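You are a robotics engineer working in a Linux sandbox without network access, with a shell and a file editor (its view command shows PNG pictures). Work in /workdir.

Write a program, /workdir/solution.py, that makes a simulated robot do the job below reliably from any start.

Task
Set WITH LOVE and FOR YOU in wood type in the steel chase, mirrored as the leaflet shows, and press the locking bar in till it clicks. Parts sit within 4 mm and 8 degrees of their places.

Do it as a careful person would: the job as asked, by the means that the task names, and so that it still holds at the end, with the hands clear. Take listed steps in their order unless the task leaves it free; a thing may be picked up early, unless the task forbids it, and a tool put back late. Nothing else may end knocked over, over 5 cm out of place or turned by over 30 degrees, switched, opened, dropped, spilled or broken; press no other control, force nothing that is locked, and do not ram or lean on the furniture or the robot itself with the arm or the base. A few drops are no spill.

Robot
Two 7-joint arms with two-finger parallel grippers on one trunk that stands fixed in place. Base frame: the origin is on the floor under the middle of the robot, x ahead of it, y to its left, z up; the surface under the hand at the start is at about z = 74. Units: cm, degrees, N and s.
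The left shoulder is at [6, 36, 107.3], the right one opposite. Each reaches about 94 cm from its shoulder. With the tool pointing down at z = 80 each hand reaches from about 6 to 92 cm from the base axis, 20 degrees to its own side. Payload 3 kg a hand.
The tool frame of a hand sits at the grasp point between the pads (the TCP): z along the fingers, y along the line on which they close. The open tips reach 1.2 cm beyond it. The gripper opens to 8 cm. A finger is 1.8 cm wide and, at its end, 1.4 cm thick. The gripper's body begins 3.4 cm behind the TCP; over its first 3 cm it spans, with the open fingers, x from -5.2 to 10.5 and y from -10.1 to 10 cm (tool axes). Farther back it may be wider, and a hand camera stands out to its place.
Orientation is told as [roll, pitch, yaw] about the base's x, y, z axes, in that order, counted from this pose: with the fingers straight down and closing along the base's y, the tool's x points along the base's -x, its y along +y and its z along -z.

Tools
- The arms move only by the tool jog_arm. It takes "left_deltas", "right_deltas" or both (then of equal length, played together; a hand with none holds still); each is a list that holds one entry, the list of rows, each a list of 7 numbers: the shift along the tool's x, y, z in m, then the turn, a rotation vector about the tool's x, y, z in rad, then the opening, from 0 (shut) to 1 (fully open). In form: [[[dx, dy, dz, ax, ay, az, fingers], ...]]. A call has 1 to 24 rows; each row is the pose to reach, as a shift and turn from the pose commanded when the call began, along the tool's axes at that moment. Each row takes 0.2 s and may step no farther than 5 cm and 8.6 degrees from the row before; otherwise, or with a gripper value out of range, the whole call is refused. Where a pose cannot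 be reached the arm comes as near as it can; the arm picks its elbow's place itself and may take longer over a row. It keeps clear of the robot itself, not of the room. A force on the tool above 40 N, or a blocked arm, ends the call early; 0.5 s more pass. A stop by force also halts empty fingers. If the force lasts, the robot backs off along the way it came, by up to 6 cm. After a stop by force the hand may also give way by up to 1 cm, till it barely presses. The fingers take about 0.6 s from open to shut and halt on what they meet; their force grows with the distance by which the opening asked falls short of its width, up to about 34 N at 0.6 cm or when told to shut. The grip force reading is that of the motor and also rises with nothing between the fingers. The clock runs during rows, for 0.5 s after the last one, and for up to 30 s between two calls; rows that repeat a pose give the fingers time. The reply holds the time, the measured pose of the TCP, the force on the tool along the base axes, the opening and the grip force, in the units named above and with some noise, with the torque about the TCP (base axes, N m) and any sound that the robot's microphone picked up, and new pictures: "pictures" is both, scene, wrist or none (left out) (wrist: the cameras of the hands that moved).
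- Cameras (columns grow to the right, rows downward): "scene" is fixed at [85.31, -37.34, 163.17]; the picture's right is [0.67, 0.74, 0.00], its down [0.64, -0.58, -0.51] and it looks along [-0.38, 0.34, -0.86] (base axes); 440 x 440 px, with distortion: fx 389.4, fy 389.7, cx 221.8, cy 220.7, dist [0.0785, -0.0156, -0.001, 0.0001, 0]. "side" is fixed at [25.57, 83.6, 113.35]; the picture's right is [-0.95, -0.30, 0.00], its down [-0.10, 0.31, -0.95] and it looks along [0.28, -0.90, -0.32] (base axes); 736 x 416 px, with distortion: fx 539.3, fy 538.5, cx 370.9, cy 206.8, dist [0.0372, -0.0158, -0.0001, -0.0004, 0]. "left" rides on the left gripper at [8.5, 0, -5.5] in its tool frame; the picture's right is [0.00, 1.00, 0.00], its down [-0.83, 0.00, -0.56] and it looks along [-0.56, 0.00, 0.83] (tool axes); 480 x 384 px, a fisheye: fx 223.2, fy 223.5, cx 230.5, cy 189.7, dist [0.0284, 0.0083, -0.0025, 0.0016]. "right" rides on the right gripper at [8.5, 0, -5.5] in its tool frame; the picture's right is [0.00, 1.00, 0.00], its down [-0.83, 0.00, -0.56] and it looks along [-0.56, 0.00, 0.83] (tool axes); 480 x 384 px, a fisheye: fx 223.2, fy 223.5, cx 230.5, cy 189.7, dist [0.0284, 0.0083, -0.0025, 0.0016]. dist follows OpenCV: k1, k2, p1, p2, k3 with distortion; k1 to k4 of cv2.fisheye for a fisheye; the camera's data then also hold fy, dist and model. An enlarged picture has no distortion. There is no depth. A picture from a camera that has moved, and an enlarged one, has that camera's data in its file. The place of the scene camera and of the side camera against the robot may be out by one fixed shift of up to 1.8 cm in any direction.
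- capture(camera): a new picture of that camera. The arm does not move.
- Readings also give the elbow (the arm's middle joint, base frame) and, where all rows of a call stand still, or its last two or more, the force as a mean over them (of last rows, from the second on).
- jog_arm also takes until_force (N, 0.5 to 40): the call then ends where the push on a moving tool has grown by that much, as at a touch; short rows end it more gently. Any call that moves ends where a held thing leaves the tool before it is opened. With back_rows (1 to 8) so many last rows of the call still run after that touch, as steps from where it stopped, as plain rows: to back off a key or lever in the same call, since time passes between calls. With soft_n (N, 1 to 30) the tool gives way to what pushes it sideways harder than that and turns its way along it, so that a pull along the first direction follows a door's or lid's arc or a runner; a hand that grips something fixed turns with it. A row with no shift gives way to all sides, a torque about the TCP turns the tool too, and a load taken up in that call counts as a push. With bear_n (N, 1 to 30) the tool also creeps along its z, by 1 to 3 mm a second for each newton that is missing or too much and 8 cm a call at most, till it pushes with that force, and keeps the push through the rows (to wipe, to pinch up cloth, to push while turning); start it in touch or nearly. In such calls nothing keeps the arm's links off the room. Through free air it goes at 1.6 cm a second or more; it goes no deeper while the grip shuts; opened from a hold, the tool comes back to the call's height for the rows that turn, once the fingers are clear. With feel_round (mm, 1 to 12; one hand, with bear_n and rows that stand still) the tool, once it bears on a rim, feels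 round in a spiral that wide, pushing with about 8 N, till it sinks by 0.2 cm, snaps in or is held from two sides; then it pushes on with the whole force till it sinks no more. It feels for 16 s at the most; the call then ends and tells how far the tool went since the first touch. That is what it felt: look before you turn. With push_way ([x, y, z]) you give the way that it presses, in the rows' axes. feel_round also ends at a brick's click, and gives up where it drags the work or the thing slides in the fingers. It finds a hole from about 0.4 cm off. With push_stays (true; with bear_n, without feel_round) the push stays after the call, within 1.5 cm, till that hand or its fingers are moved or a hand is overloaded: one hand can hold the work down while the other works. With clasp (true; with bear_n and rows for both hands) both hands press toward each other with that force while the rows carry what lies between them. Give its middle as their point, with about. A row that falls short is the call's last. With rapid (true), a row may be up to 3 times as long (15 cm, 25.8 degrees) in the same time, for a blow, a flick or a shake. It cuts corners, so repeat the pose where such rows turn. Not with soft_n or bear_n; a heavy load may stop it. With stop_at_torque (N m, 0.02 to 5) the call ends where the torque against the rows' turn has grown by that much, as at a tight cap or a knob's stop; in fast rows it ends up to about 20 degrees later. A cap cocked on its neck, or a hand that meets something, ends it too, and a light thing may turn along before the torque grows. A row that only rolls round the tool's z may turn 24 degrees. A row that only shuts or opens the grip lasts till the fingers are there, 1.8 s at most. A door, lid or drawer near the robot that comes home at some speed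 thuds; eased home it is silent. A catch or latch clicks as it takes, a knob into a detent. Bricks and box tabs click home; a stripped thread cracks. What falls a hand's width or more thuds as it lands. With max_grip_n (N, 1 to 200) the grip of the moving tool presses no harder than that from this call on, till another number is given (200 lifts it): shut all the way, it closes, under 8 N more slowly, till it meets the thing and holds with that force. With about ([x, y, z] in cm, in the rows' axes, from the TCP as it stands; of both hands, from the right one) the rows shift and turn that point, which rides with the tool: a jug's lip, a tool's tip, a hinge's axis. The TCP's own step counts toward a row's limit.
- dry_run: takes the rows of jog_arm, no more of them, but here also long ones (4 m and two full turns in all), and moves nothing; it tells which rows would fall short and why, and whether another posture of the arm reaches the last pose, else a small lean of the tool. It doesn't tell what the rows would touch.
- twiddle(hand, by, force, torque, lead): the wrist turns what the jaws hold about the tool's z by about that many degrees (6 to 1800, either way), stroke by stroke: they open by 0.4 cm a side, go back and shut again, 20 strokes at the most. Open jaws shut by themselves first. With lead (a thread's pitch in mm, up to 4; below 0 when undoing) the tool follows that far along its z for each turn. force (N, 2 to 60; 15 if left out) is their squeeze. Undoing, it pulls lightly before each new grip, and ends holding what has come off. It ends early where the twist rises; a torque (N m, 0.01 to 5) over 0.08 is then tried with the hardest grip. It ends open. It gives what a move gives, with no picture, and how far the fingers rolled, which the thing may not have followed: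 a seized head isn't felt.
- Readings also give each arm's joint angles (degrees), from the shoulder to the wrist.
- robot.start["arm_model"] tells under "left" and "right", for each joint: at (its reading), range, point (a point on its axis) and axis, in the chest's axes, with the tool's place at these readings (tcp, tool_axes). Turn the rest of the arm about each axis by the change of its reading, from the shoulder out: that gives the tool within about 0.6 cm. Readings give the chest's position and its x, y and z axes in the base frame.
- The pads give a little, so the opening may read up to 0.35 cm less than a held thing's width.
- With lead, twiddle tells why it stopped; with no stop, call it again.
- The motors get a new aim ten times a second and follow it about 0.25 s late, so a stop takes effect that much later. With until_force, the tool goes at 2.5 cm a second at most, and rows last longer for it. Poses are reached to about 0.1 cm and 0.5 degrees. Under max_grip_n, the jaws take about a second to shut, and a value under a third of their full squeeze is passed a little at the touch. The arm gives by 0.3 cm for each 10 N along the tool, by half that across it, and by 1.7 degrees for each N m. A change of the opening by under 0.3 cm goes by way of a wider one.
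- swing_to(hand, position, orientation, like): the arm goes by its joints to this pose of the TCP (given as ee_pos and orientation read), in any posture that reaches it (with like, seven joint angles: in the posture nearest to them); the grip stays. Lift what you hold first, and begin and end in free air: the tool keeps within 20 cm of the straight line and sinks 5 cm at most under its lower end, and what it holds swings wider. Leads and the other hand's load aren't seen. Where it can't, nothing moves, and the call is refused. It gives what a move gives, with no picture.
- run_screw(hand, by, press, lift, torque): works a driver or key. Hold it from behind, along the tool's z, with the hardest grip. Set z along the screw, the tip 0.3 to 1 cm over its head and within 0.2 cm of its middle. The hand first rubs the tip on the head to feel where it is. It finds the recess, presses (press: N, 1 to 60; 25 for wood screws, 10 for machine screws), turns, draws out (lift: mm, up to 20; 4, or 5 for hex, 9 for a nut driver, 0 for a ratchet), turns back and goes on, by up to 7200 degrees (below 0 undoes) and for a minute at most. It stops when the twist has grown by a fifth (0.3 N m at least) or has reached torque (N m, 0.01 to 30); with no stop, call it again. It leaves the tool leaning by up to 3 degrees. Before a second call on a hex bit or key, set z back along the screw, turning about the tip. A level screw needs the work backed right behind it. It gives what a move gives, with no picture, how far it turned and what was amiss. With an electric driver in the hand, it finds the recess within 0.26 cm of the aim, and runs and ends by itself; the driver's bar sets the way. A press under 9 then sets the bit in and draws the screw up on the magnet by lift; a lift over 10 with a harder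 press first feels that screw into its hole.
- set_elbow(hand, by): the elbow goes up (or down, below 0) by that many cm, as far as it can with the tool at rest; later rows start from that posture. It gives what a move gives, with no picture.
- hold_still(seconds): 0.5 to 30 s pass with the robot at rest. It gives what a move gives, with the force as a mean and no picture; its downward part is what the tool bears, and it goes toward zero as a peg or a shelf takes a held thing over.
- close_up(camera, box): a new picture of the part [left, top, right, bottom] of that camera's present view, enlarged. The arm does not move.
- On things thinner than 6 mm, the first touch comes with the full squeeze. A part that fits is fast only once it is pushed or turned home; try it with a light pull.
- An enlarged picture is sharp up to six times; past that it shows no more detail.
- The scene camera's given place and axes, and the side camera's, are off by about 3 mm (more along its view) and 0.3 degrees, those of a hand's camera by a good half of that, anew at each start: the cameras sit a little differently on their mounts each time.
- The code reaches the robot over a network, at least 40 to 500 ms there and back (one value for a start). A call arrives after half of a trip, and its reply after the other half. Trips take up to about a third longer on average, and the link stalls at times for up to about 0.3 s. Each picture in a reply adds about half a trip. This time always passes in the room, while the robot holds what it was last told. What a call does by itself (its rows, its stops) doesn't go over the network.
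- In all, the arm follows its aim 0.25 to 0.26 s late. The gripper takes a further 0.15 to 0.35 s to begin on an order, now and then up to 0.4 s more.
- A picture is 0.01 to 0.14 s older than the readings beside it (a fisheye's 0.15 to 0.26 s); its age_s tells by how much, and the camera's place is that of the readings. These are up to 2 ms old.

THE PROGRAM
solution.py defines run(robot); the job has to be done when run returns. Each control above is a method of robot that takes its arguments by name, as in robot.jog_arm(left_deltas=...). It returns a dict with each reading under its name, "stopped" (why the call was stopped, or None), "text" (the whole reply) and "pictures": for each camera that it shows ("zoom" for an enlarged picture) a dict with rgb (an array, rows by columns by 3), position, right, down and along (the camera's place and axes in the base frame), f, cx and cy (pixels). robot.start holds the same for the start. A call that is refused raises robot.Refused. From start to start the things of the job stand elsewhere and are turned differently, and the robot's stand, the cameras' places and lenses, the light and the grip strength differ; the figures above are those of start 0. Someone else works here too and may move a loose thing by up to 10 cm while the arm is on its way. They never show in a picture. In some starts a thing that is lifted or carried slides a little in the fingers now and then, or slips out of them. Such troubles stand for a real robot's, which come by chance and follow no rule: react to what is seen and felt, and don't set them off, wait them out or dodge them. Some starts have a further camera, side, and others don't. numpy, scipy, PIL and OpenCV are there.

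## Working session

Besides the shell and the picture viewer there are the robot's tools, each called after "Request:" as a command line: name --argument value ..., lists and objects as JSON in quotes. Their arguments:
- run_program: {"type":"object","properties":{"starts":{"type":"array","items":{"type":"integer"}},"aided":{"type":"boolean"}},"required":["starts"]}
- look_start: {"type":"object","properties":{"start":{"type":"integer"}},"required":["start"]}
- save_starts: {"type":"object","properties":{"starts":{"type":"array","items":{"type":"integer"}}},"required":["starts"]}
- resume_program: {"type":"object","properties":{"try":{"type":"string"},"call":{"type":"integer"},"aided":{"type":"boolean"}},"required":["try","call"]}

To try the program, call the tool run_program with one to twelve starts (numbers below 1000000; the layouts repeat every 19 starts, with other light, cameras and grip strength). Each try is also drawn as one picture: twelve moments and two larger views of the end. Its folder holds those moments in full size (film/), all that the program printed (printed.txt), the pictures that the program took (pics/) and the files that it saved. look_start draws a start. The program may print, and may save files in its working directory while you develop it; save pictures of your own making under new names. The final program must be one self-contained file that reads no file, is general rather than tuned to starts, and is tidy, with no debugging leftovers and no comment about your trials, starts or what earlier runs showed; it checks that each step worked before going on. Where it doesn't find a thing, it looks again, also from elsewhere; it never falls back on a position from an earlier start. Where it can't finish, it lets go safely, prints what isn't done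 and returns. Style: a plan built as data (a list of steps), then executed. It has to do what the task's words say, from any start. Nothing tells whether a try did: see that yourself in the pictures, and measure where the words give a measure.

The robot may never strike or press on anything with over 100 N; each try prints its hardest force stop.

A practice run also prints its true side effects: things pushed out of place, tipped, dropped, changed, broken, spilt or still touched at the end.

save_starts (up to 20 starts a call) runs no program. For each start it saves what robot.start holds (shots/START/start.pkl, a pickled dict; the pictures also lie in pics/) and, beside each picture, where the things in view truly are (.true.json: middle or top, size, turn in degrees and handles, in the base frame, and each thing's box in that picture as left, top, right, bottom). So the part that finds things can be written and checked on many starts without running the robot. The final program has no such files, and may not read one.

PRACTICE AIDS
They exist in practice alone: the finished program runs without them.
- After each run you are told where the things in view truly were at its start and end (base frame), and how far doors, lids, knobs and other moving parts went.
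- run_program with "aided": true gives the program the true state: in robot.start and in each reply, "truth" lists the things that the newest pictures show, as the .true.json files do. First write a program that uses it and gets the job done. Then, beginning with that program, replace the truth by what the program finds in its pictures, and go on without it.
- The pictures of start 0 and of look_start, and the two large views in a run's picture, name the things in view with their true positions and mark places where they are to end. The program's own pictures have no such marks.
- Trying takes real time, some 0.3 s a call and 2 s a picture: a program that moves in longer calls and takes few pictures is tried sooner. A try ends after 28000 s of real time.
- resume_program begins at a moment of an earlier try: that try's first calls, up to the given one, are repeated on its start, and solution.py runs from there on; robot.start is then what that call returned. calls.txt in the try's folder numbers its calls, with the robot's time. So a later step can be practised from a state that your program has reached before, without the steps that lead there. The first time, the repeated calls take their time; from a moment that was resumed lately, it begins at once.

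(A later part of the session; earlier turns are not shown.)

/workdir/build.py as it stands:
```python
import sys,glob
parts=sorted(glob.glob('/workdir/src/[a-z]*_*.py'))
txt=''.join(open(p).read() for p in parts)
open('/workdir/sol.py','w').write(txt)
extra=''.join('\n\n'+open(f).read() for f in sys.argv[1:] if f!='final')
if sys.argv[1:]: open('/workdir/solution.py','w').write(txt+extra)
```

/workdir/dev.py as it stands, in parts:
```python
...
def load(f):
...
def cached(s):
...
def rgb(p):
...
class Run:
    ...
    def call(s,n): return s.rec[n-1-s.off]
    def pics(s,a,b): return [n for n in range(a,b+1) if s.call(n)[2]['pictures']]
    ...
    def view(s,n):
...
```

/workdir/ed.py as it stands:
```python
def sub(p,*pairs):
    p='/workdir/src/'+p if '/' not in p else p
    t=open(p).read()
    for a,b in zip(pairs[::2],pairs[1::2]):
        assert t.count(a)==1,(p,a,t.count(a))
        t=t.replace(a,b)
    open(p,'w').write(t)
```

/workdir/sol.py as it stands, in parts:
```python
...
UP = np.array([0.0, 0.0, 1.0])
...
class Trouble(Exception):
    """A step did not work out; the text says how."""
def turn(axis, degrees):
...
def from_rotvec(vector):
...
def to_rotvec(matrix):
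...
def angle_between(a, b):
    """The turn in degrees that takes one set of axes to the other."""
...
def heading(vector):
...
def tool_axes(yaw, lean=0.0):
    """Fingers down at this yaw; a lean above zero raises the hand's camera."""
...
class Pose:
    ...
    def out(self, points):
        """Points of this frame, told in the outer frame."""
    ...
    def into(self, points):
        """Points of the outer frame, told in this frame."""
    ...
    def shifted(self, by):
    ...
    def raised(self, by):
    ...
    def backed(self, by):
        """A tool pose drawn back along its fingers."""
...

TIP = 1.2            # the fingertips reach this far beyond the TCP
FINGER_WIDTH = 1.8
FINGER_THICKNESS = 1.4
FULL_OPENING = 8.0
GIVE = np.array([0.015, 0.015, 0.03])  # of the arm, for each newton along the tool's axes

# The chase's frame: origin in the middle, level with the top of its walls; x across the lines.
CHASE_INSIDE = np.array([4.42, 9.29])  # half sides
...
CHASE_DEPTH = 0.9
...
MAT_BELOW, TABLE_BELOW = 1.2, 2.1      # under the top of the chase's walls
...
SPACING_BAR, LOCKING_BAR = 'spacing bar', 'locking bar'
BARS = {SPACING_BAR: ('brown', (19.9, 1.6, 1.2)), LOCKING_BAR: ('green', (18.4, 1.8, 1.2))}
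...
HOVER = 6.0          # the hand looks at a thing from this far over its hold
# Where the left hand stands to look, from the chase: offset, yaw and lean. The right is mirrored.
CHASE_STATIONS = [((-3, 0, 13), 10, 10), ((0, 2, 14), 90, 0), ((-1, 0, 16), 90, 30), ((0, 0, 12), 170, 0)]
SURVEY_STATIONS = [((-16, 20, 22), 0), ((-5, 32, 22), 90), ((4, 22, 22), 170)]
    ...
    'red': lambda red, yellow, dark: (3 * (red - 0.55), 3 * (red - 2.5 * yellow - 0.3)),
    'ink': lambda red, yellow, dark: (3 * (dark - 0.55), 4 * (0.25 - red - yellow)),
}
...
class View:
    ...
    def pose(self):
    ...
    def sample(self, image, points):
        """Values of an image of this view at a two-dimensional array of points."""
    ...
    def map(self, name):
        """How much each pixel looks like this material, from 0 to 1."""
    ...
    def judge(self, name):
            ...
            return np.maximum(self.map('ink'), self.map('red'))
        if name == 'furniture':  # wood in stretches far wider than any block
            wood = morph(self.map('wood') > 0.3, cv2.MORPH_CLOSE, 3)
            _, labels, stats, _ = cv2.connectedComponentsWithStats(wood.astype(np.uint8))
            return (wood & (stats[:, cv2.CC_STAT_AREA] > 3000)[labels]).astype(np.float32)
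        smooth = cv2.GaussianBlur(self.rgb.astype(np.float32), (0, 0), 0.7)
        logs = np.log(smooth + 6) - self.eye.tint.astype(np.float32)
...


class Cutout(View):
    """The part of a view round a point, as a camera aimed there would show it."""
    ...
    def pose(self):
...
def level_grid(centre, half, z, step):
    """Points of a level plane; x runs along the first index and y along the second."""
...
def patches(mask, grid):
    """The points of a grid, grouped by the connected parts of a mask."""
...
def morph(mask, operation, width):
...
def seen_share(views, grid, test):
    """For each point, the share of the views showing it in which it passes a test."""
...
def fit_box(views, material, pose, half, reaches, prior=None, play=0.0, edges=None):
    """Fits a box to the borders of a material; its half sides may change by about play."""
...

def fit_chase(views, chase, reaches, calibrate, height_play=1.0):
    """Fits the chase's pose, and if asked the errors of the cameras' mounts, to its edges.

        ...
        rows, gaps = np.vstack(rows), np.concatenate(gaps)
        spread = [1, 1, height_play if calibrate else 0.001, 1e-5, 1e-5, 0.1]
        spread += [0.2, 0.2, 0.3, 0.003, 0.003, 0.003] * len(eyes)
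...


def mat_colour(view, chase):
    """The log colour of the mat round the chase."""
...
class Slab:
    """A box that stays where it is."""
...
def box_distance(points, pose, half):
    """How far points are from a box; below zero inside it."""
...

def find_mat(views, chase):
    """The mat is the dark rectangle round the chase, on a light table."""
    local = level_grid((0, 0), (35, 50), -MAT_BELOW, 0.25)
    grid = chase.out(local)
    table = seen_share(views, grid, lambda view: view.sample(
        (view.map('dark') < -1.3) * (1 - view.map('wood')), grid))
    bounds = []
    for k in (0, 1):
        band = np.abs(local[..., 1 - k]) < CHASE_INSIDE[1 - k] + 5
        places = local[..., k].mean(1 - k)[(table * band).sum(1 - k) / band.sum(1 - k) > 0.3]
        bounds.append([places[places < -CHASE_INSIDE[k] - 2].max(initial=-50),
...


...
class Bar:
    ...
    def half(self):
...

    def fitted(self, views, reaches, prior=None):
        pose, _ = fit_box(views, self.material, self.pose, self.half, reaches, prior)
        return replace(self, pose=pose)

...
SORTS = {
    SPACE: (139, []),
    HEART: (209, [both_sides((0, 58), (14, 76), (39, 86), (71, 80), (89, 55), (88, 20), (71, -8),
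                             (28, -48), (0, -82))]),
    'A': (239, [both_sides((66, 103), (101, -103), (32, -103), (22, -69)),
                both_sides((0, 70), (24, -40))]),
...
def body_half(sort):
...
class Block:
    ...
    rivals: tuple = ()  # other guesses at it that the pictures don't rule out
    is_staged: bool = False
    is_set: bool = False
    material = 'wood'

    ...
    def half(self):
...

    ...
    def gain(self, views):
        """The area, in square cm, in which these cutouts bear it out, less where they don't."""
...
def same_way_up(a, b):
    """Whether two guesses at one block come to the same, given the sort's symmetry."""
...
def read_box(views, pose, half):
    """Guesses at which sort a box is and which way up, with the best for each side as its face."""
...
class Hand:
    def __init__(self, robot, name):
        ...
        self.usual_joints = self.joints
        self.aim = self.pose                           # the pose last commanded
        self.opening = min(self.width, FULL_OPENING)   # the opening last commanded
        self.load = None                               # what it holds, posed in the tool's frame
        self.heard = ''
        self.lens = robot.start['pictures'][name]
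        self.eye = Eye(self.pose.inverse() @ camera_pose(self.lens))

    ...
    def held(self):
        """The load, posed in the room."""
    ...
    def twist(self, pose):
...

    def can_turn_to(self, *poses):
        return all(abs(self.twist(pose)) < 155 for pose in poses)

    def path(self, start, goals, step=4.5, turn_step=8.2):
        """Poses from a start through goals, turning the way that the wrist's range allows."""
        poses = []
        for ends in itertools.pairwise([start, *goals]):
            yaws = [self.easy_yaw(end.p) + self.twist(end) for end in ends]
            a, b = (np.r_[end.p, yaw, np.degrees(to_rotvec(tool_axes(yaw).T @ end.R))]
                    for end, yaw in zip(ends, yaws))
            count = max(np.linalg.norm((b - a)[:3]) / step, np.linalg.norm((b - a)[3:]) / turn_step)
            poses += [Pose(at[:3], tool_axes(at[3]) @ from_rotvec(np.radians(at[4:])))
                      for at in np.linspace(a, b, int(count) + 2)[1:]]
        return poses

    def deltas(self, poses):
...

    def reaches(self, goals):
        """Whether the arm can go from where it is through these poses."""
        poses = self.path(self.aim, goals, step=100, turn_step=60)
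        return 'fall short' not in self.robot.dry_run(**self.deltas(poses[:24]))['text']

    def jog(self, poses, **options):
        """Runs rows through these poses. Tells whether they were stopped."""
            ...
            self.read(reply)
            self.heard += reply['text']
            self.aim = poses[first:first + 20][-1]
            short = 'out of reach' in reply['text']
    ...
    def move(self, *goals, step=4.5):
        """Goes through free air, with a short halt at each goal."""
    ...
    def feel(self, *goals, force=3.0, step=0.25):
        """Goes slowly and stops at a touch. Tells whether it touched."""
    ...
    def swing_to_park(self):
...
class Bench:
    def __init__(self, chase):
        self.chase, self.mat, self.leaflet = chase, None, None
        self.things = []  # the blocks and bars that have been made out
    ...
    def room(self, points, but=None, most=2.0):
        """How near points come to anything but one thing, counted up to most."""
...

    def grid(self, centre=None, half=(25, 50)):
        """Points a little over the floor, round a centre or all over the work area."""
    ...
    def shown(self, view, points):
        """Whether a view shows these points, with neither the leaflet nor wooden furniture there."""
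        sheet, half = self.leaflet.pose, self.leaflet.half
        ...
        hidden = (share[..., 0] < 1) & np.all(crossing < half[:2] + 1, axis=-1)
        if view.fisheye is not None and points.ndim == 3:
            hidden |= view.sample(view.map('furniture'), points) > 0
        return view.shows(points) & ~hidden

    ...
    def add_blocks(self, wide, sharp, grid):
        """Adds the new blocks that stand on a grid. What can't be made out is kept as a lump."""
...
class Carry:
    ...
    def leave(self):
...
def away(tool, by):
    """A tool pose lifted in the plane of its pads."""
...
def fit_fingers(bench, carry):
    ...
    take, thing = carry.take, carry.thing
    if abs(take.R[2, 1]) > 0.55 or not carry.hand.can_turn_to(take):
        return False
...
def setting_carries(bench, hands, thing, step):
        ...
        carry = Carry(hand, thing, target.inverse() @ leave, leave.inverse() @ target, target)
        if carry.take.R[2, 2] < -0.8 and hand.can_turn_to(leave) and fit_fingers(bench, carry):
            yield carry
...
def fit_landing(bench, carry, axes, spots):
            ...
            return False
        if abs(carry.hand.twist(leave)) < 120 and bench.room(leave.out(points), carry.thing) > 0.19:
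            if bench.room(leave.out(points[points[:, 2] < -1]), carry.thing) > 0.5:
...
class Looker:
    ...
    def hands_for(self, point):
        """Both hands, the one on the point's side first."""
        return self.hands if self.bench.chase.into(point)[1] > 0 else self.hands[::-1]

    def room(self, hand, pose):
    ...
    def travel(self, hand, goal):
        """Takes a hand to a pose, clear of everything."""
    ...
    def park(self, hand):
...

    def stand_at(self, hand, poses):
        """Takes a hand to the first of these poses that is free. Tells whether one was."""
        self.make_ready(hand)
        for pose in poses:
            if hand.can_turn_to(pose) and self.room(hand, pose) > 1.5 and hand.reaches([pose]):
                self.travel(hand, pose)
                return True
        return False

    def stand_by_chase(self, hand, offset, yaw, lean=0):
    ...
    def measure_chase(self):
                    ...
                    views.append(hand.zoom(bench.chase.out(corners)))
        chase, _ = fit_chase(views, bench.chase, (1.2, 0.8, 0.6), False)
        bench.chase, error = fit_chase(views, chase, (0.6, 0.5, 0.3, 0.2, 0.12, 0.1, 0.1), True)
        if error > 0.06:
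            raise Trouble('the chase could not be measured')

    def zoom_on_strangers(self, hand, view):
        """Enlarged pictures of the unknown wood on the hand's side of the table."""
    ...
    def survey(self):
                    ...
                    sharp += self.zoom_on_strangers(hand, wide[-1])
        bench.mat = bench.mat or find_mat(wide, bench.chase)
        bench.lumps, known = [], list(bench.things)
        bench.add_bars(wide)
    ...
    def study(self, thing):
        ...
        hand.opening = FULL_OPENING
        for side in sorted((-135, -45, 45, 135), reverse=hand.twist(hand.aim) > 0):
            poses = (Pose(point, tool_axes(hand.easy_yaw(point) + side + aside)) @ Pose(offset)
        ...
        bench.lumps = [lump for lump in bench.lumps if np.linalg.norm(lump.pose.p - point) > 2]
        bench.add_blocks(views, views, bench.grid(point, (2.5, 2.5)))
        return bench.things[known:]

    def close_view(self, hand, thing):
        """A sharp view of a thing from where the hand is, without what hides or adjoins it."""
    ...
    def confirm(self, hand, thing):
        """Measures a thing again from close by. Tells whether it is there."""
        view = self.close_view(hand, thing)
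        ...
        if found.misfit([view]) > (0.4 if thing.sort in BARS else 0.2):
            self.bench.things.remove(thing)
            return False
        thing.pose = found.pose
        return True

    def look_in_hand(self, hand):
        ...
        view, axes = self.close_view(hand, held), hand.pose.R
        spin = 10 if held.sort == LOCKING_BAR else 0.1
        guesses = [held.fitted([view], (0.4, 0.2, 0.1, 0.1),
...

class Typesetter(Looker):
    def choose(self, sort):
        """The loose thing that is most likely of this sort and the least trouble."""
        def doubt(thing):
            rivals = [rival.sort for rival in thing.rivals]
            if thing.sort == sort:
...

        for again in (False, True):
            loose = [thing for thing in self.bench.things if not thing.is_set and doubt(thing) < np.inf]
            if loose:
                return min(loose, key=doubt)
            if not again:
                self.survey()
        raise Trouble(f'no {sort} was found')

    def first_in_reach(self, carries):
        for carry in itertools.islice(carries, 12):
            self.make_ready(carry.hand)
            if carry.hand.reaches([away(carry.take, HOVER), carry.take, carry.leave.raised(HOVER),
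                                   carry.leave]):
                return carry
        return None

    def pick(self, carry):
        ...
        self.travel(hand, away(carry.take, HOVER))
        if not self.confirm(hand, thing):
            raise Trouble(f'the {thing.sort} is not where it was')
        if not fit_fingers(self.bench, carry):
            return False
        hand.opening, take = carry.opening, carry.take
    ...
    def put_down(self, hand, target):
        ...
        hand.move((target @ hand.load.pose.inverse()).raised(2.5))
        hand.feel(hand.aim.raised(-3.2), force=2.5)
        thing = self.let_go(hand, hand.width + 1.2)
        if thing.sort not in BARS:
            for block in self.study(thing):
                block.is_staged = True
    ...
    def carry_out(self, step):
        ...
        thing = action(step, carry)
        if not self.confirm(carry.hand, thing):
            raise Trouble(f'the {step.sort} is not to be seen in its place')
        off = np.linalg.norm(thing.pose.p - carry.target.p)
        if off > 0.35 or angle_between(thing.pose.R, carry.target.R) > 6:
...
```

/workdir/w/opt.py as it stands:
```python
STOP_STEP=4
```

```bash
cd /workdir && export OMP_NUM_THREADS=1 && cat > t23.py <<'E'
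from dev import *
import sol
from sol import *
ims=[]
def tablemap(V,chase):
    local=level_grid((0,0),(35,65),-TABLE_BELOW,0.5); grid=chase.out(local)
    def light(v):
        logs=np.log(v.sample(v.rgb,grid)+6.0)-v.eye.tint
        return (logs.mean(-1)>0.25)&(np.ptp(logs,axis=-1)<0.2)
    return seen_share(V,grid,light),grid
for run in ('010_start0','010_start2','010_start3'):
    r=Run(run); ns=[n for n in r.pics(35,85) if r.call(n)[0]=='capture'][:6]
    V=[r.view(n) for n in ns]; ch=r.bench.chase
    for h in ('left','right'):
        v=[v for v,n in zip(V,ns) if r.call(n)[1]['camera']==h][0]; v.eye.tint=mat_colour(v,ch)
    m=find_mat(V,ch); print(run,ch.into(m.pose.p).round(2),m.half.round(2))
    s,g=tablemap(V,ch); ims.append(s)
for s in (0,3,5,6,9):
    V,ch,E=cached(s); V=[v for v in V if v.fisheye is not None and v.tag[0]=='S']
    m=find_mat(V,ch); print(s,len(V),ch.into(m.pose.p).round(2),m.half.round(2))
    ims.append(tablemap(V,ch)[0])
ims=[(i[::-1,::-1]*255).astype(np.uint8) for i in ims]
cv2.imwrite('w/a.png',np.vstack([np.hstack(ims[:4]),np.hstack(ims[4:])]))
E
python3 t23.py
```

```text
010_start0 [-3.95 -0.01 -1.65] [14.   30.97  0.45]
010_start2 [-3.98  0.05 -1.65] [14.08 30.98  0.45]
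010_start3 [-3.9   0.01 -1.65] [14.01 30.94  0.45]
0 6 [-3.96  0.01 -1.65] [14.02 30.96  0.45]
3 6 [-3.96 -0.03 -1.65] [14.03 30.96  0.45]
5 6 [-3.92 -0.04 -1.65] [14.02 30.97  0.45]
6 6 [-3.94 -0.01 -1.65] [13.99 30.99  0.45]
9 6 [-3.99 -0.01 -1.65] [14.03 30.94  0.45]
```

View /workdir/w/a.png

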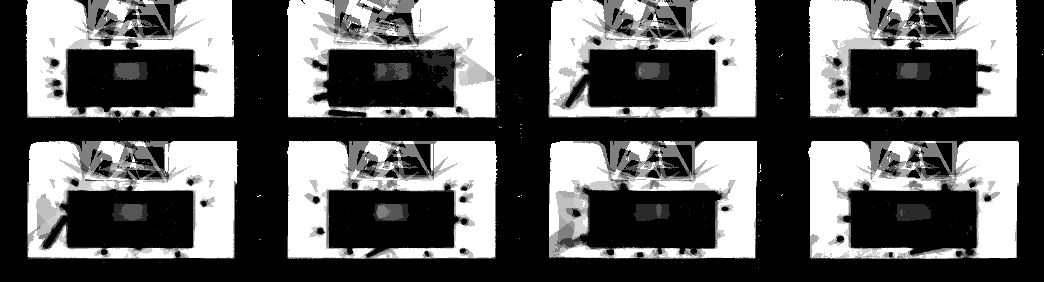

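```bash
cd /workdir && export OMP_NUM_THREADS=1 && cat > e.py <<'E'
from ed import sub
sub('c_view.py', """        if name == 'furniture':  # wood in stretches far wider than any block
            wood = morph(self.map('wood') > 0.3, cv2.MORPH_CLOSE, 3)
            _, labels, stats, _ = cv2.connectedComponentsWithStats(wood.astype(np.uint8))
            return (wood & (stats[:, cv2.CC_STAT_AREA] > 3000)[labels]).astype(np.float32)
""", "",
"""    'ink': lambda""", """    'table': lambda red, yellow, dark: (10 * (-dark - 0.25), 10 * (0.2 - np.abs(red + yellow))),
    'ink': lambda""")
sub('f_bench.py', '''def find_mat(views, chase):
    """The mat is the dark rectangle round the chase, on a light table."""
    local = level_grid((0, 0), (35, 50), -MAT_BELOW, 0.25)
    grid = chase.out(local)
    table = seen_share(views, grid, lambda view: view.sample(
        (view.map('dark') < -1.3) * (1 - view.map('wood')), grid))
''', '''def find_table(views, chase):
    """The table is the light rectangle under the mat. Gives it as a slab that reaches up high."""
    grid = level_grid(chase.p[:2], (40, 70), chase.p[2] - TABLE_BELOW, 0.5)
    light = seen_share(views, grid, lambda view: view.sample(view.map('table'), grid)) > 0.5
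    parts = [part for part in patches(morph(light, cv2.MORPH_OPEN, 5), grid) if len(part) > 1000]
    if not parts:
        raise Trouble('the table was not made out')
    middle, sides, yaw = cv2.minAreaRect(np.vstack(parts)[:, :2].astype(np.float32))
    return Slab(Pose(np.array([*middle, chase.p[2]]), turn('z', yaw)), np.array([*sides, 50]) / 2)


def find_mat(views, chase):
    """The mat is the dark rectangle round the chase, on the light table."""
    local = level_grid((0, 0), (35, 50), -MAT_BELOW, 0.25)
    grid = chase.out(local)
    table = seen_share(views, grid, lambda view: view.sample(view.map('table'), grid))
''',
"band.sum(1 - k) > 0.3]", "band.sum(1 - k) > 0.4]")
sub('i_bench.py', "self.chase, self.mat, self.leaflet = chase, None, None", "self.chase, self.table, self.mat, self.leaflet = chase, None, None, None",
'''"""Whether a view shows these points, with neither the leaflet nor wooden furniture there."""''',
'''"""Whether these points are over the table and a view shows them, clear of the leaflet."""''',
"""        if view.fisheye is not None and points.ndim == 3:
            hidden |= view.sample(view.map('furniture'), points) > 0
""", """        if self.table:
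            hidden |= box_distance(points, self.table.pose, self.table.half) > 0.5
""",
"def grid(self, centre=None, half=(25, 50)):", "def grid(self, centre=None, half=(25, 58)):")
sub('h_hand.py', '''    def can_turn_to(self, *poses):
        return all(abs(self.twist(pose)) < 155 for pose in poses)

    def path(self, start, goals, step=4.5, turn_step=8.2):
        """Poses from a start through goals, turning the way that the wrist's range allows."""
''', '''    def may_reach(self, pose):
        """Whether a pose is roughly within the range of the arm and of the wrist's last joint."""
        stretch = np.linalg.norm(pose.backed(WRIST).p - self.shoulder)
        return abs(self.twist(pose)) < 155 and REACH[0] < stretch < REACH[1]

    def path(self, start, goals, step=4.5, turn_step=8.2):
        """Poses from a start through goals: round the shoulder, turning as the wrist allows."""
''', '''            a, b = (np.r_[end.p, yaw, np.degrees(to_rotvec(tool_axes(yaw).T @ end.R))]
                    for end, yaw in zip(ends, yaws))
            count = max(np.linalg.norm((b - a)[:3]) / step, np.linalg.norm((b - a)[3:]) / turn_step)
            poses += [Pose(at[:3], tool_axes(at[3]) @ from_rotvec(np.radians(at[4:])))
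                      for at in np.linspace(a, b, int(count) + 2)[1:]]
''', '''            way = np.linspace(*(np.r_[end.p, yaw, np.degrees(to_rotvec(tool_axes(yaw).T @ end.R))]
                                for end, yaw in zip(ends, yaws)))
            outward = way[:, :2] - self.shoulder[:2]
            radii = np.linalg.norm(outward, axis=1, keepdims=True)
            way[:, :2] += outward * np.maximum(min(36, *radii[[0, -1], 0]) / radii - 1, 0)
            steps = np.diff(way, axis=0).reshape(-1, 7) / np.repeat([step, turn_step], [3, 4])
            rows = np.r_[0, np.maximum(*(np.linalg.norm(part, axis=1)
                                         for part in (steps[:, :3], steps[:, 3:]))).cumsum()]
            marks = np.linspace(0, rows[-1], int(rows[-1]) + 2)[1:]
            poses += [Pose(at[:3], tool_axes(at[3]) @ from_rotvec(np.radians(at[4:])))
                      for at in np.transpose([np.interp(marks, rows, part) for part in way.T])]
''', '''    def reaches(self, goals):
        """Whether the arm can go from where it is through these poses."""
        poses = self.path(self.aim, goals, step=100, turn_step=60)
        return 'fall short' not in self.robot.dry_run(**self.deltas(poses[:24]))['text']
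''', '''    def try_out(self, goals):
        """What the robot says to going from where the hand is through these poses."""
        poses = self.path(self.aim, goals, step=15, turn_step=45)
        return self.robot.dry_run(**self.deltas(poses[:24]))['text']
''', '''        self.aim = self.pose

    def set_opening''', '''        self.aim, self.is_fresh = self.pose, True

    def set_opening''',
"""        self.heard = ''
""", """        self.is_fresh = False                          # parked, with the arm in its usual posture
        self.heard = ''
""",
"""            self.heard += reply['text']
""", """            self.heard, self.is_fresh = self.heard + reply['text'], False
""")
sub('b_const.py', "FULL_OPENING = 8.0\n", "FULL_OPENING = 8.0\nWRIST = 21.0         # behind the TCP\nREACH = (26, 82)     # from the shoulder to the wrist\n",
"CHASE_STATIONS = [((-3, 0, 13), 10, 10),", "CHASE_STATIONS = [((-13, 12, 22), 0, 0), ((-3, 0, 13), 10, 10),")
sub('j_ways.py', "not carry.hand.can_turn_to(take)", "not carry.hand.may_reach(take)", "hand.can_turn_to(leave) and", "hand.may_reach(leave) and",
"        if abs(carry.hand.twist(leave)) < 120 and bench.room(leave.out(points), carry.thing) > 0.19:",
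"        easy = abs(carry.hand.twist(leave)) < 120 and carry.hand.may_reach(leave.shifted((-4, 0, 4)))\n        if easy and bench.room(leave.out(points), carry.thing) > 0.19:")
sub('k_work.py', '''    def stand_at(self, hand, poses):
        """Takes a hand to the first of these poses that is free. Tells whether one was."""
        self.make_ready(hand)
        for pose in poses:
            if hand.can_turn_to(pose) and self.room(hand, pose) > 1.5 and hand.reaches([pose]):
                self.travel(hand, pose)
                return True
        return False
''', '''    def reaches(self, hand, goals):
        """Whether a hand can go through these poses, if need be by starting afresh from its park."""
        self.make_ready(hand)
        verdict = hand.try_out(goals)
        if 'another posture' in verdict and not hand.is_fresh:
            self.park(hand)
            hand.swing_to_park()
            verdict = hand.try_out(goals)
        return 'fall short' not in verdict

    def stand_at(self, hand, poses):
        """Takes a hand to the first of these poses that is free. Tells whether one was."""
        free = (pose for pose in poses if hand.may_reach(pose) and self.room(hand, pose) > 1.5)
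        for pose in itertools.islice(free, 6):
            if self.reaches(hand, [pose]):
                self.travel(hand, pose)
                return True
        return False
''',
'''        chase, _ = fit_chase(views, bench.chase, (1.2, 0.8, 0.6), False)
        bench.chase, error = fit_chase(views, chase, (0.6, 0.5, 0.3, 0.2, 0.12, 0.1, 0.1), True)
''', '''        bench.chase, _ = fit_chase(views, bench.chase, (1.2, 0.8, 0.6), False)
        chase = bench.chase.raised(self.touch_bed(self.left) + CHASE_DEPTH - bench.chase.p[2])
        bench.chase, error = fit_chase(views, chase, (0.6, 0.5, 0.3, 0.2, 0.12, 0.1, 0.1), True)
''',
'''    def zoom_on_strangers(''', '''    def touch_bed(self, hand):
        """The height of the chase's bed, as felt by the shut fingers."""
        over = self.bench.chase @ Pose(UP * (TIP + 3), tool_axes(-90 * hand.side))
        hand.opening = 0
        self.travel(hand, over)
        if not hand.feel(over.raised(-6)):
            raise Trouble('the bed of the chase was not felt')
        hand.jog([hand.aim] * 4, bear_n=2)
        height = hand.pose.p[2] - TIP
        hand.move(over)
        return height

    def zoom_on_strangers(''',
"        bench.mat = bench.mat or find_mat(wide, bench.chase)\n",
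"        if not bench.mat:\n            bench.table, bench.mat = find_table(wide, bench.chase), find_mat(wide, bench.chase)\n",
"(-135, -45, 45, 135)", "(-128, -43, 43, 128)",
'''        """Both hands, the one on the point's side first."""
        return self.hands if self.bench.chase.into(point)[1] > 0 else self.hands[::-1]
''', '''        """Both hands, the one that has the point at the easier distance first."""
        return sorted(self.hands, key=lambda hand: abs(np.linalg.norm(point - hand.shoulder) - 55))
''',
'''        thing.pose = found.pose
        return True
''', '''        thing.pose = found.pose
        return thing.sort in BARS or not found.is_misread([view])
''',
'''        """Measures a thing again from close by. Tells whether it is there."""''',
'''        """Measures a thing again from close by. Tells whether it is what it was taken for."""''',
'''            self.bench.things.remove(thing)
            return False
''', '''            self.bench.things.remove(thing)
            raise Trouble(f'the {thing.sort} is not where it was')
''',
"spin = 10 if held.sort == LOCKING_BAR else 0.1", "spin = {LOCKING_BAR: 10, SPACING_BAR: 0.3}.get(held.sort, 0.1)")
sub('d_chase.py', "def fit_chase(views, chase, reaches, calibrate, height_play=1.0):", "def fit_chase(views, chase, reaches, calibrate):",
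"[1, 1, height_play if calibrate else 0.001, 1e-5, 1e-5, 0.1]", "[1, 1, 1e-4, 1e-5, 1e-5, 0.1]")
sub('g_type.py', '''    def fitted(self, views, reaches, prior=None):
        pose, _ = fit_box(views, 'wood\'''', '''    def is_misread(self, views):
        """Whether these cutouts clearly show another sort, or this one another way up."""
        return any(not same_way_up(guess, self) and guess.gain(views) > self.gain(views) + 0.2
                   for guess in read_box(views, self.pose, self.half))

    def fitted(self, views, reaches, prior=None):
        pose, _ = fit_box(views, 'wood\'''',
"    is_staged: bool = False\n", "    is_studied: bool = False\n    is_staged: bool = False\n")
sub('k_work.py', """        bench.add_blocks(views, views, bench.grid(point, (2.5, 2.5)))
""", """        bench.add_blocks(views, views, bench.grid(point, (2.5, 2.5)))
        for block in bench.things[known:]:
            block.is_studied = True
""")
sub('l_set.py', '''            self.make_ready(carry.hand)
            if carry.hand.reaches([away(carry.take, HOVER), carry.take, carry.leave.raised(HOVER),
                                   carry.leave]):
                return carry
''', '''            hover = away(carry.take, HOVER)
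            if self.reaches(carry.hand, [hover, carry.take, hover, carry.leave.raised(HOVER),
                                         carry.leave]):
                return carry
''',
'''        if not self.confirm(hand, thing):
            raise Trouble(f'the {thing.sort} is not where it was')
        if not fit_fingers''', '''        if not self.confirm(hand, thing):
            self.study(thing)
            return False
        if not fit_fingers''',
'''        if not self.confirm(carry.hand, thing):
            raise Trouble(f'the {step.sort} is not to be seen in its place')
''', '''        self.confirm(carry.hand, thing)
''',
'''        for again in (False, True):
            loose = [thing for thing in self.bench.things if not thing.is_set and doubt(thing) < np.inf]
            if loose:
                return min(loose, key=doubt)
            if not again:
                self.survey()
        raise Trouble(f'no {sort} was found')
''', '''        def study_the_like():
            for thing in self.loose():
                if sort in SORTS and thing.sort in SORTS and not thing.is_studied:
                    if abs(thing.half[0] - body_half(sort)[0]) < 0.16 and thing in self.bench.things:
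                        self.study(thing)

        for search in (lambda: None, self.survey, study_the_like):
            search()
            best = min(self.loose(), key=doubt, default=None)
            if best and doubt(best) < np.inf:
                return best
        lying = [thing for thing in self.loose() if not thing.upright and sort in SORTS]
        if not lying:
            raise Trouble(f'no {sort} was found')
        return min(lying, key=lambda thing: abs(thing.half[0] - body_half(sort)[0]))
''',
'''class Typesetter(Looker):
''', '''class Typesetter(Looker):
    def loose(self):
        return [thing for thing in self.bench.things if not thing.is_set]

''',
"""        hand.feel(hand.aim.raised(-3.2), force=2.5)
""", """        hand.feel(hand.aim.raised(-3.2), force=2.5)
        if hand.held().pose.p[2] > target.p[2] + 0.8:
            raise Trouble(f'something is in the way of putting the {hand.load.sort} down')
""")
sub('b_const.py', "TIP = 1.2            #", "TIP = 1.22           #")
E
python3 e.py && echo "STOP_STEP=99" > w/opt.py && python3 build.py dbg.py w/opt.py && python3 - <<'E'
from dev import *
from sol import *
for s in (0,3,5,6,9):
    V,ch,E=cached(s); V=[v for v in V if v.fisheye is not None and v.tag[0]=='S']
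    m=find_mat(V,ch); t=find_table(V,ch); print(s,ch.into(m.pose.p).round(2),m.half.round(2),t.pose.p.round(1),t.half.round(1),round(heading(t.pose.R[:,0]),1))
r=Run('010_start2')
class Rb: start=r.st
h=Hand(Rb,'right')
P=h.path(Pose(np.array([27,-56,83.]),tool_axes(-130)),[Pose(np.array([30,-10,83.]),tool_axes(150,30)),Pose(np.array([30,-10,83.]),tool_axes(150,30)),Pose(np.array([30,-10,80.]),tool_axes(150,30))])
print(len(P),max(np.linalg.norm(a.p-b.p) for a,b in zip(P,P[1:])),max(angle_between(a.R,b.R) for a,b in zip(P,P[1:])),min(np.linalg.norm((a.p-h.shoulder)[:2]) for a in P),P[-1].p,P[-2].p)
E
```

```text
0 [-3.96  0.01 -1.65] [14.02 30.96  0.45] [69.8  0.8 76.1] [51.8 29.5 25. ] 90.0
3 [-3.95 -0.01 -1.65] [14.02 30.98  0.45] [56.8 -0.7 76.1] [52.8 31.5 25. ] 90.0
5 [-3.92 -0.04 -1.65] [14.02 30.97  0.45] [71.8 -0.  76.1] [52.5 31.5 25. ] 90.0
6 [-3.94 -0.01 -1.65] [13.99 30.99  0.45] [54.8  0.3 76.1] [51.8 29.5 25. ] 90.0
9 [-3.99 -0.01 -1.65] [14.03 30.94  0.45] [61.6  0.5 76.1] [52.5 31.7 25. ] 90.0
37 3.0 8.045713136953308 28.98724836129924 [ 30. -10.  80.] [ 30. -10.  83.]
```

```bash
cd /workdir && export OMP_NUM_THREADS=1 && cat > t24.py <<'E'
from dev import *
import sol,re,time
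from sol import *
for run in ('010_start0','010_start2','010_start3'):
    r=Run(run)
    for l in open(f'runs/{run}/log.txt'):
        m=re.match(r'\[ *(\d+).*= True (\w+)@\[(.*?)\] tilt(\d+) yaw([-\d.]+) in',l)
        if not m or int(m[4])>3: continue
        n=int(m[1]); v=r.view(n)
        b=Block(m[2],Pose(np.array(m[3].split(),float),turn('z',float(m[5]))))
        c=Cutout(v,b.pose.p,3.0); t=time.time()
        G=sorted([(round(g.gain([c])-b.gain([c]),2),g.sort) for g in read_box([c],b.pose,b.half) if not same_way_up(g,b)],reverse=True)[:3]
        print(run[-1],n,b.sort,round(b.gain([c]),1),G,round(time.time()-t,1))
E
python3 t24.py 2>&1 | sed 's/np.float[0-9]*//g'
```

```text
0 187 W 6.6 [((-1.73), 'W'), ((-6.28), 'W'), ((-6.35), 'W')] 0.0
0 209 W 5.1 [((-1.43), 'W'), ((-5.02), 'W'), ((-5.1), 'W')] 0.0
2 230 W 7.3 [((-2.55), 'W'), ((-5.48), 'W'), ((-5.48), 'W')] 0.0
2 264 W 3.2 [((-1.34), 'W'), ((-3.01), 'W'), ((-3.03), 'W')] 0.0
2 289 W 3.2 [((-1.23), 'W'), ((-2.93), 'W'), ((-2.94), 'W')] 0.0
2 292 I 3.8 [((-1.26), 'space'), ((-1.39), 'I'), ((-1.4), 'I')] 0.0
2 317 I 3.2 [((0.3), 'I'), ((0.28), 'I'), ((-0.41), 'space')] 0.0
2 321 T 4.7 [((-0.4), 'F'), ((-0.71), 'Y'), ((-0.74), 'T')] 0.1
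2 344 T 1.9 [((0.25), 'L'), ((0.14), 'F'), ((0.04), 'E')] 0.1
3 278 W 4.4 [((-1.41), 'W'), ((-4.2), 'W'), ((-4.2), 'W')] 0.0
3 303 W 2.1 [((-1.21), 'W'), ((-4.08), 'W'), ((-4.08), 'W')] 0.0
3 387 I 3.0 [((-0.56), 'space'), ((-0.69), 'I'), ((-0.7), 'I')] 0.0
3 411 I 0.2 [((-1.15), 'I'), ((-1.26), 'space'), ((-1.47), 'I')] 0.0
```

```bash
cd /workdir && export OMP_NUM_THREADS=1 && cat > t25.py <<'E'
from dev import *
import sol,re,time
from sol import *
rows=[]
for run,ns in (('010_start2',(264,292,317,321,344)),('010_start3',(303,411))):
    r=Run(run)
    for l in open(f'runs/{run}/log.txt'):
        m=re.match(r'\[ *(\d+).*= True (\w+)@\[(.*?)\] tilt(\d+) yaw([-\d.]+) in',l)
        if not m or int(m[1]) not in ns: continue
        n=int(m[1]); v=r.view(n)
        b=Block(m[2],Pose(np.array(m[3].split(),float),turn('z',float(m[5]))))
        c=Cutout(v,b.pose.p,3.0)
        mp=np.dstack([c.map('ink'),c.map('wood'),1-c.usable])*255
        rows.append(np.vstack([c.rgb[:,:,::-1],mp.astype(np.uint8),np.dstack([b.labels(c)*120]*3)]))
cv2.imwrite('w/a.png',np.hstack(rows))
E
python3 t25.py
```

```text
(no output)
```

View /workdir/w/a.png

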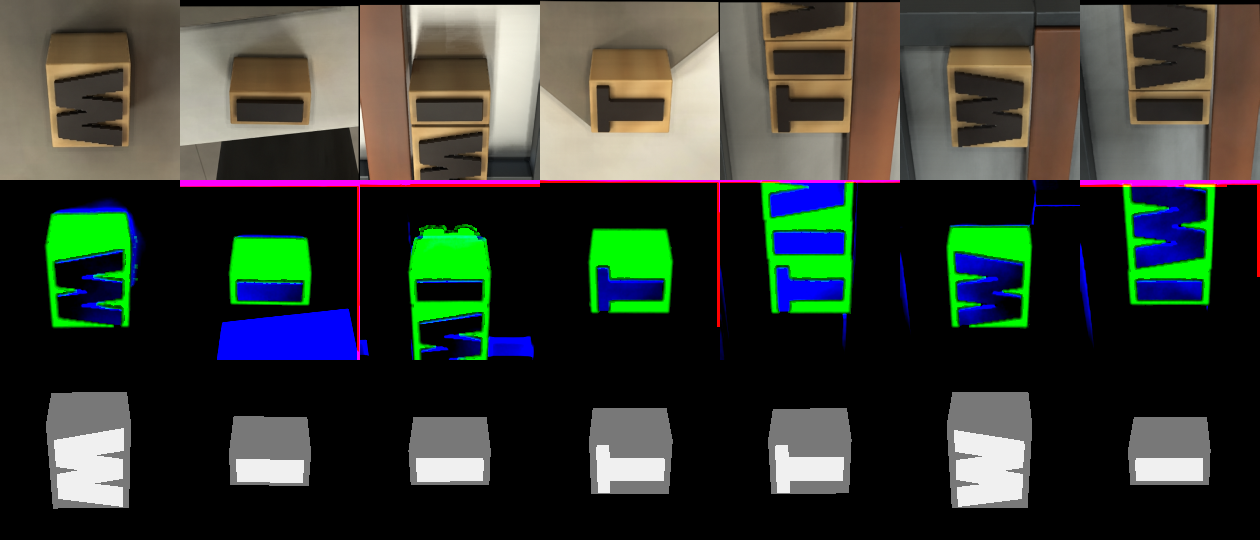

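```bash
cd /workdir && export OMP_NUM_THREADS=1 && cat > e.py <<'E'
from ed import sub
sub('k_work.py',"return thing.sort in BARS or not found.is_misread([view])","return thing.sort in BARS or thing.is_studied or not found.is_misread([view])")
sub('g_type.py',"self.gain(views) + 0.2\n","self.gain(views) + 0.3\n")
E
python3 e.py && python3 build.py dbg.py w/opt.py && python3 -c "import solution"
```

```text
(no output)
```

Request:
run_program --starts '[0,2,3]'

```text
start 0: the program ran to its end; ended at 1062 s after 849 calls; force stops 0; side effects: none; picture: runs/011_start0/film.png
truly, at the start (base frame, cm): spacing bar middle [52.9, 0.5, 75.5], turned -89.0 degrees; letter w block middle [58.0, 15.4, 76.1], turned -18.0 degrees; letter i block middle [75.6, 1.1, 74.6], turned 73.0 degrees; letter t block middle [63.9, -36.3, 75.2], turned 170.0 degrees; letter h block middle [43.9, 12.5, 75.6], turned 82.0 degrees; space block middle [64.5, -32.9, 74.7], turned -151.0 degrees; letter l block middle [45.6, -15.3, 76.1], turned 113.0 degrees; letter o block middle [51.9, 36.2, 75.2], turned -180.0 degrees; letter v block middle [53.3, -32.3, 75.2], turned 10.0 degrees; letter e block middle [41.8, -2.9, 75.2], turned -118.0 degrees; heart block middle [69.9, -21.0, 76.1], turned -51.0 degrees; letter f block middle [41.5, -10.6, 75.2], turned 56.0 degrees; letter o block middle [61.5, 26.7, 76.1], turned 82.0 degrees; letter r block middle [43.2, 24.6, 75.2], turned -40.0 degrees; space block middle [75.7, -1.7, 75.0], turned 177.0 degrees; letter y block middle [41.7, 7.0, 75.2], turned -62.0 degrees
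truly, at the end (base frame, cm): spacing bar middle [62.4, 0.5, 75.8], turned -90.0 degrees; letter w block middle [64.7, -7.1, 76.4], turned -90.0 degrees; letter i block middle [75.6, 1.1, 74.6], turned 73.0 degrees; letter t block middle [63.9, -36.3, 75.2], turned 170.0 degrees; letter h block middle [43.9, 12.5, 75.6], turned 82.0 degrees; space block middle [64.5, -32.9, 74.7], turned -151.0 degrees; letter l block middle [45.6, -15.3, 76.1], turned 113.0 degrees; letter o block middle [51.9, 36.2, 75.2], turned -180.0 degrees; letter v block middle [53.3, -32.3, 75.2], turned 10.0 degrees; letter e block middle [41.8, -2.9, 75.2], turned -118.0 degrees; heart block middle [69.9, -21.0, 76.1], turned -51.0 degrees; letter f block middle [41.5, -10.6, 75.2], turned 56.0 degrees; letter o block middle [61.5, 26.7, 76.1], turned 82.0 degrees; letter r block middle [43.2, 24.6, 75.2], turned -40.0 degrees; space block middle [75.7, -1.7, 75.0], turned 177.0 degrees; letter y block middle [41.7, 7.0, 75.2], turned -62.0 degrees
Trouble: there is no way to take hold of the I.
Trouble: there is no way to take hold of the I.
Trouble: there is no way to take hold of the I.
Trouble: there is no way to take hold of the I.
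Trouble: there is no way to take hold of the I.
Stopped: there is no way to take hold of the I. Not set: I, T, H, space, L, O, V, E, heart, F, O, R, space, Y, O, U, heart, locking bar

start 2: the program ran to its end; ended at 2389 s after 1666 calls; force stops 0; side effects: none; picture: runs/011_start2/film.png
truly, at the start (base frame, cm): spacing bar middle [42.9, -4.5, 75.5], turned -89.0 degrees; letter w block middle [58.6, 23.7, 76.1], turned 118.0 degrees; letter i block middle [32.7, -3.0, 75.2], turned -9.0 degrees; letter t block middle [62.4, -32.8, 76.1], turned 137.0 degrees; letter h block middle [46.2, 27.6, 75.7], turned 43.0 degrees; space block middle [35.7, 10.2, 75.9], turned -6.0 degrees; letter l block middle [38.2, -3.8, 76.1], turned 135.0 degrees; letter o block middle [40.3, 28.9, 75.1], turned -22.0 degrees; letter v block middle [31.6, -23.6, 75.2], turned -22.0 degrees; letter e block middle [32.5, -10.4, 75.3], turned 101.0 degrees; heart block middle [36.6, -20.1, 76.1], turned -45.0 degrees; letter f block middle [33.8, -38.1, 75.2], turned 67.0 degrees; letter o block middle [43.1, -19.3, 76.1], turned -5.0 degrees; letter r block middle [56.5, 33.3, 75.2], turned 119.0 degrees; space block middle [56.0, -35.1, 75.9], turned -115.0 degrees; letter y block middle [49.0, 15.6, 76.1], turned 96.0 degrees
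truly, at the end (base frame, cm): spacing bar middle [52.1, -4.7, 75.8], turned -90.0 degrees; letter w block middle [54.2, -12.3, 76.4], turned -90.0 degrees; letter i block middle [54.2, -10.1, 76.4], turned 90.0 degrees; letter t block middle [54.2, -8.4, 76.4], turned -90.0 degrees; letter h block middle [54.2, -6.3, 76.4], turned -90.0 degrees; space block middle [50.0, -4.8, 76.2], turned 90.0 degrees; letter l block middle [54.2, -2.8, 76.4], turned -90.0 degrees; letter o block middle [50.0, -8.7, 76.4], turned -90.0 degrees; letter v block middle [54.2, 1.6, 76.4], turned -90.0 degrees; letter e block middle [54.2, 3.7, 76.4], turned -90.0 degrees; heart block middle [50.0, -12.9, 76.4], turned -90.0 degrees; letter f block middle [50.0, -10.8, 76.4], turned -90.0 degrees; letter o block middle [54.2, -0.7, 76.4], turned -90.0 degrees; letter r block middle [50.0, -6.6, 76.4], turned -90.0 degrees; space block middle [54.2, -4.5, 76.2], turned -90.0 degrees; letter y block middle [50.0, -3.1, 76.4], turned -90.0 degrees
Trouble: the locking bar is not where it was.
Trouble: the locking bar did not click.
Trouble: the locking bar did not click.
Trouble: the fingers met something on the way to the locking bar.
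Trouble: the locking bar slipped out of the fingers.
Stopped: the locking bar slipped out of the fingers. Not set: locking bar
Traceback (most recent call last):
  File "solution.py", line 1895, in run
    try: _run(_Proxy(robot))
         ~~~~^^^^^^^^^^^^^^^
  File "solution.py", line 1790, in run
    setter.park(hand)
    ~~~~~~~~~~~^^^^^^
  File "solution.py", line 1341, in park
    self.travel(hand, hand.park)
    ~~~~~~~~~~~^^^^^^^^^^^^^^^^^
  File "solution.py", line 1333, in travel
    hand.move(*route)
    ~~~~~~~~~^^^^^^^^
  File "solution.py", line 998, in move
    raise Trouble(f'the {self.name} hand met something on its way')
<run_path>.Trouble: the right hand met something on its way

start 3: the program ran to its end; ended at 1899 s after 1447 calls; force stops 0; side effects: none; picture: runs/011_start3/film.png
truly, at the start (base frame, cm): spacing bar middle [37.9, 0.5, 75.5], turned -89.0 degrees; letter w block middle [30.5, -3.9, 76.1], turned -64.0 degrees; letter i block middle [32.8, -22.4, 76.1], turned -38.0 degrees; letter t block middle [62.7, -29.3, 75.2], turned 139.0 degrees; letter h block middle [41.8, 20.3, 76.1], turned -12.0 degrees; space block middle [59.8, 0.8, 75.0], turned -166.0 degrees; letter l block middle [52.2, -35.9, 75.2], turned 117.0 degrees; letter o block middle [27.9, 13.6, 75.2], turned 6.0 degrees; letter v block middle [31.0, -18.0, 76.1], turned -161.0 degrees; letter e block middle [57.8, 8.7, 76.1], turned 88.0 degrees; heart block middle [26.8, -23.2, 75.2], turned -77.0 degrees; letter f block middle [54.6, -22.2, 76.1], turned -50.0 degrees; letter o block middle [47.6, 22.6, 76.1], turned 22.0 degrees; letter r block middle [34.8, 26.9, 76.1], turned 49.0 degrees; space block middle [39.9, -16.4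, 75.9], turned -165.0 degrees; letter y block middle [62.3, 28.1, 75.2], turned 145.0 degrees
truly, at the end (base frame, cm): spacing bar middle [47.4, 0.5, 75.8], turned -90.0 degrees; letter w block middle [49.8, -7.2, 76.4], turned -90.0 degrees; letter i block middle [49.8, -5.0, 76.4], turned 90.0 degrees; letter t block middle [49.8, -3.3, 76.4], turned -90.0 degrees; letter h block middle [49.7, -1.2, 76.4], turned -90.0 degrees; space block middle [59.8, 0.8, 75.0], turned -166.0 degrees; letter l block middle [49.7, 2.4, 76.4], turned -91.0 degrees; letter o block middle [27.9, 13.6, 75.2], turned 6.0 degrees; letter v block middle [49.7, 6.6, 76.4], turned -91.0 degrees; letter e block middle [49.7, 8.8, 76.4], turned -90.0 degrees; heart block middle [26.8, -23.2, 75.2], turned -77.0 degrees; letter f block middle [54.6, -22.2, 76.1], turned -50.0 degrees; letter o block middle [49.8, 4.4, 76.4], turned 89.0 degrees; letter r block middle [34.8, 26.9, 76.1], turned 49.0 degrees; space block middle [49.7, 0.7, 76.2], turned -90.0 degrees; letter y block middle [62.3, 28.1, 75.2], turned 145.0 degrees
Trouble: the E is not where it was.
Trouble: the E is not where it was.
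Trouble: the E is not where it was.
Trouble: the E is not where it was.
Trouble: the E is not where it was.
Stopped: the E is not where it was. Not set: E, heart, F, O, R, space, Y, O, U, heart, locking bar
```

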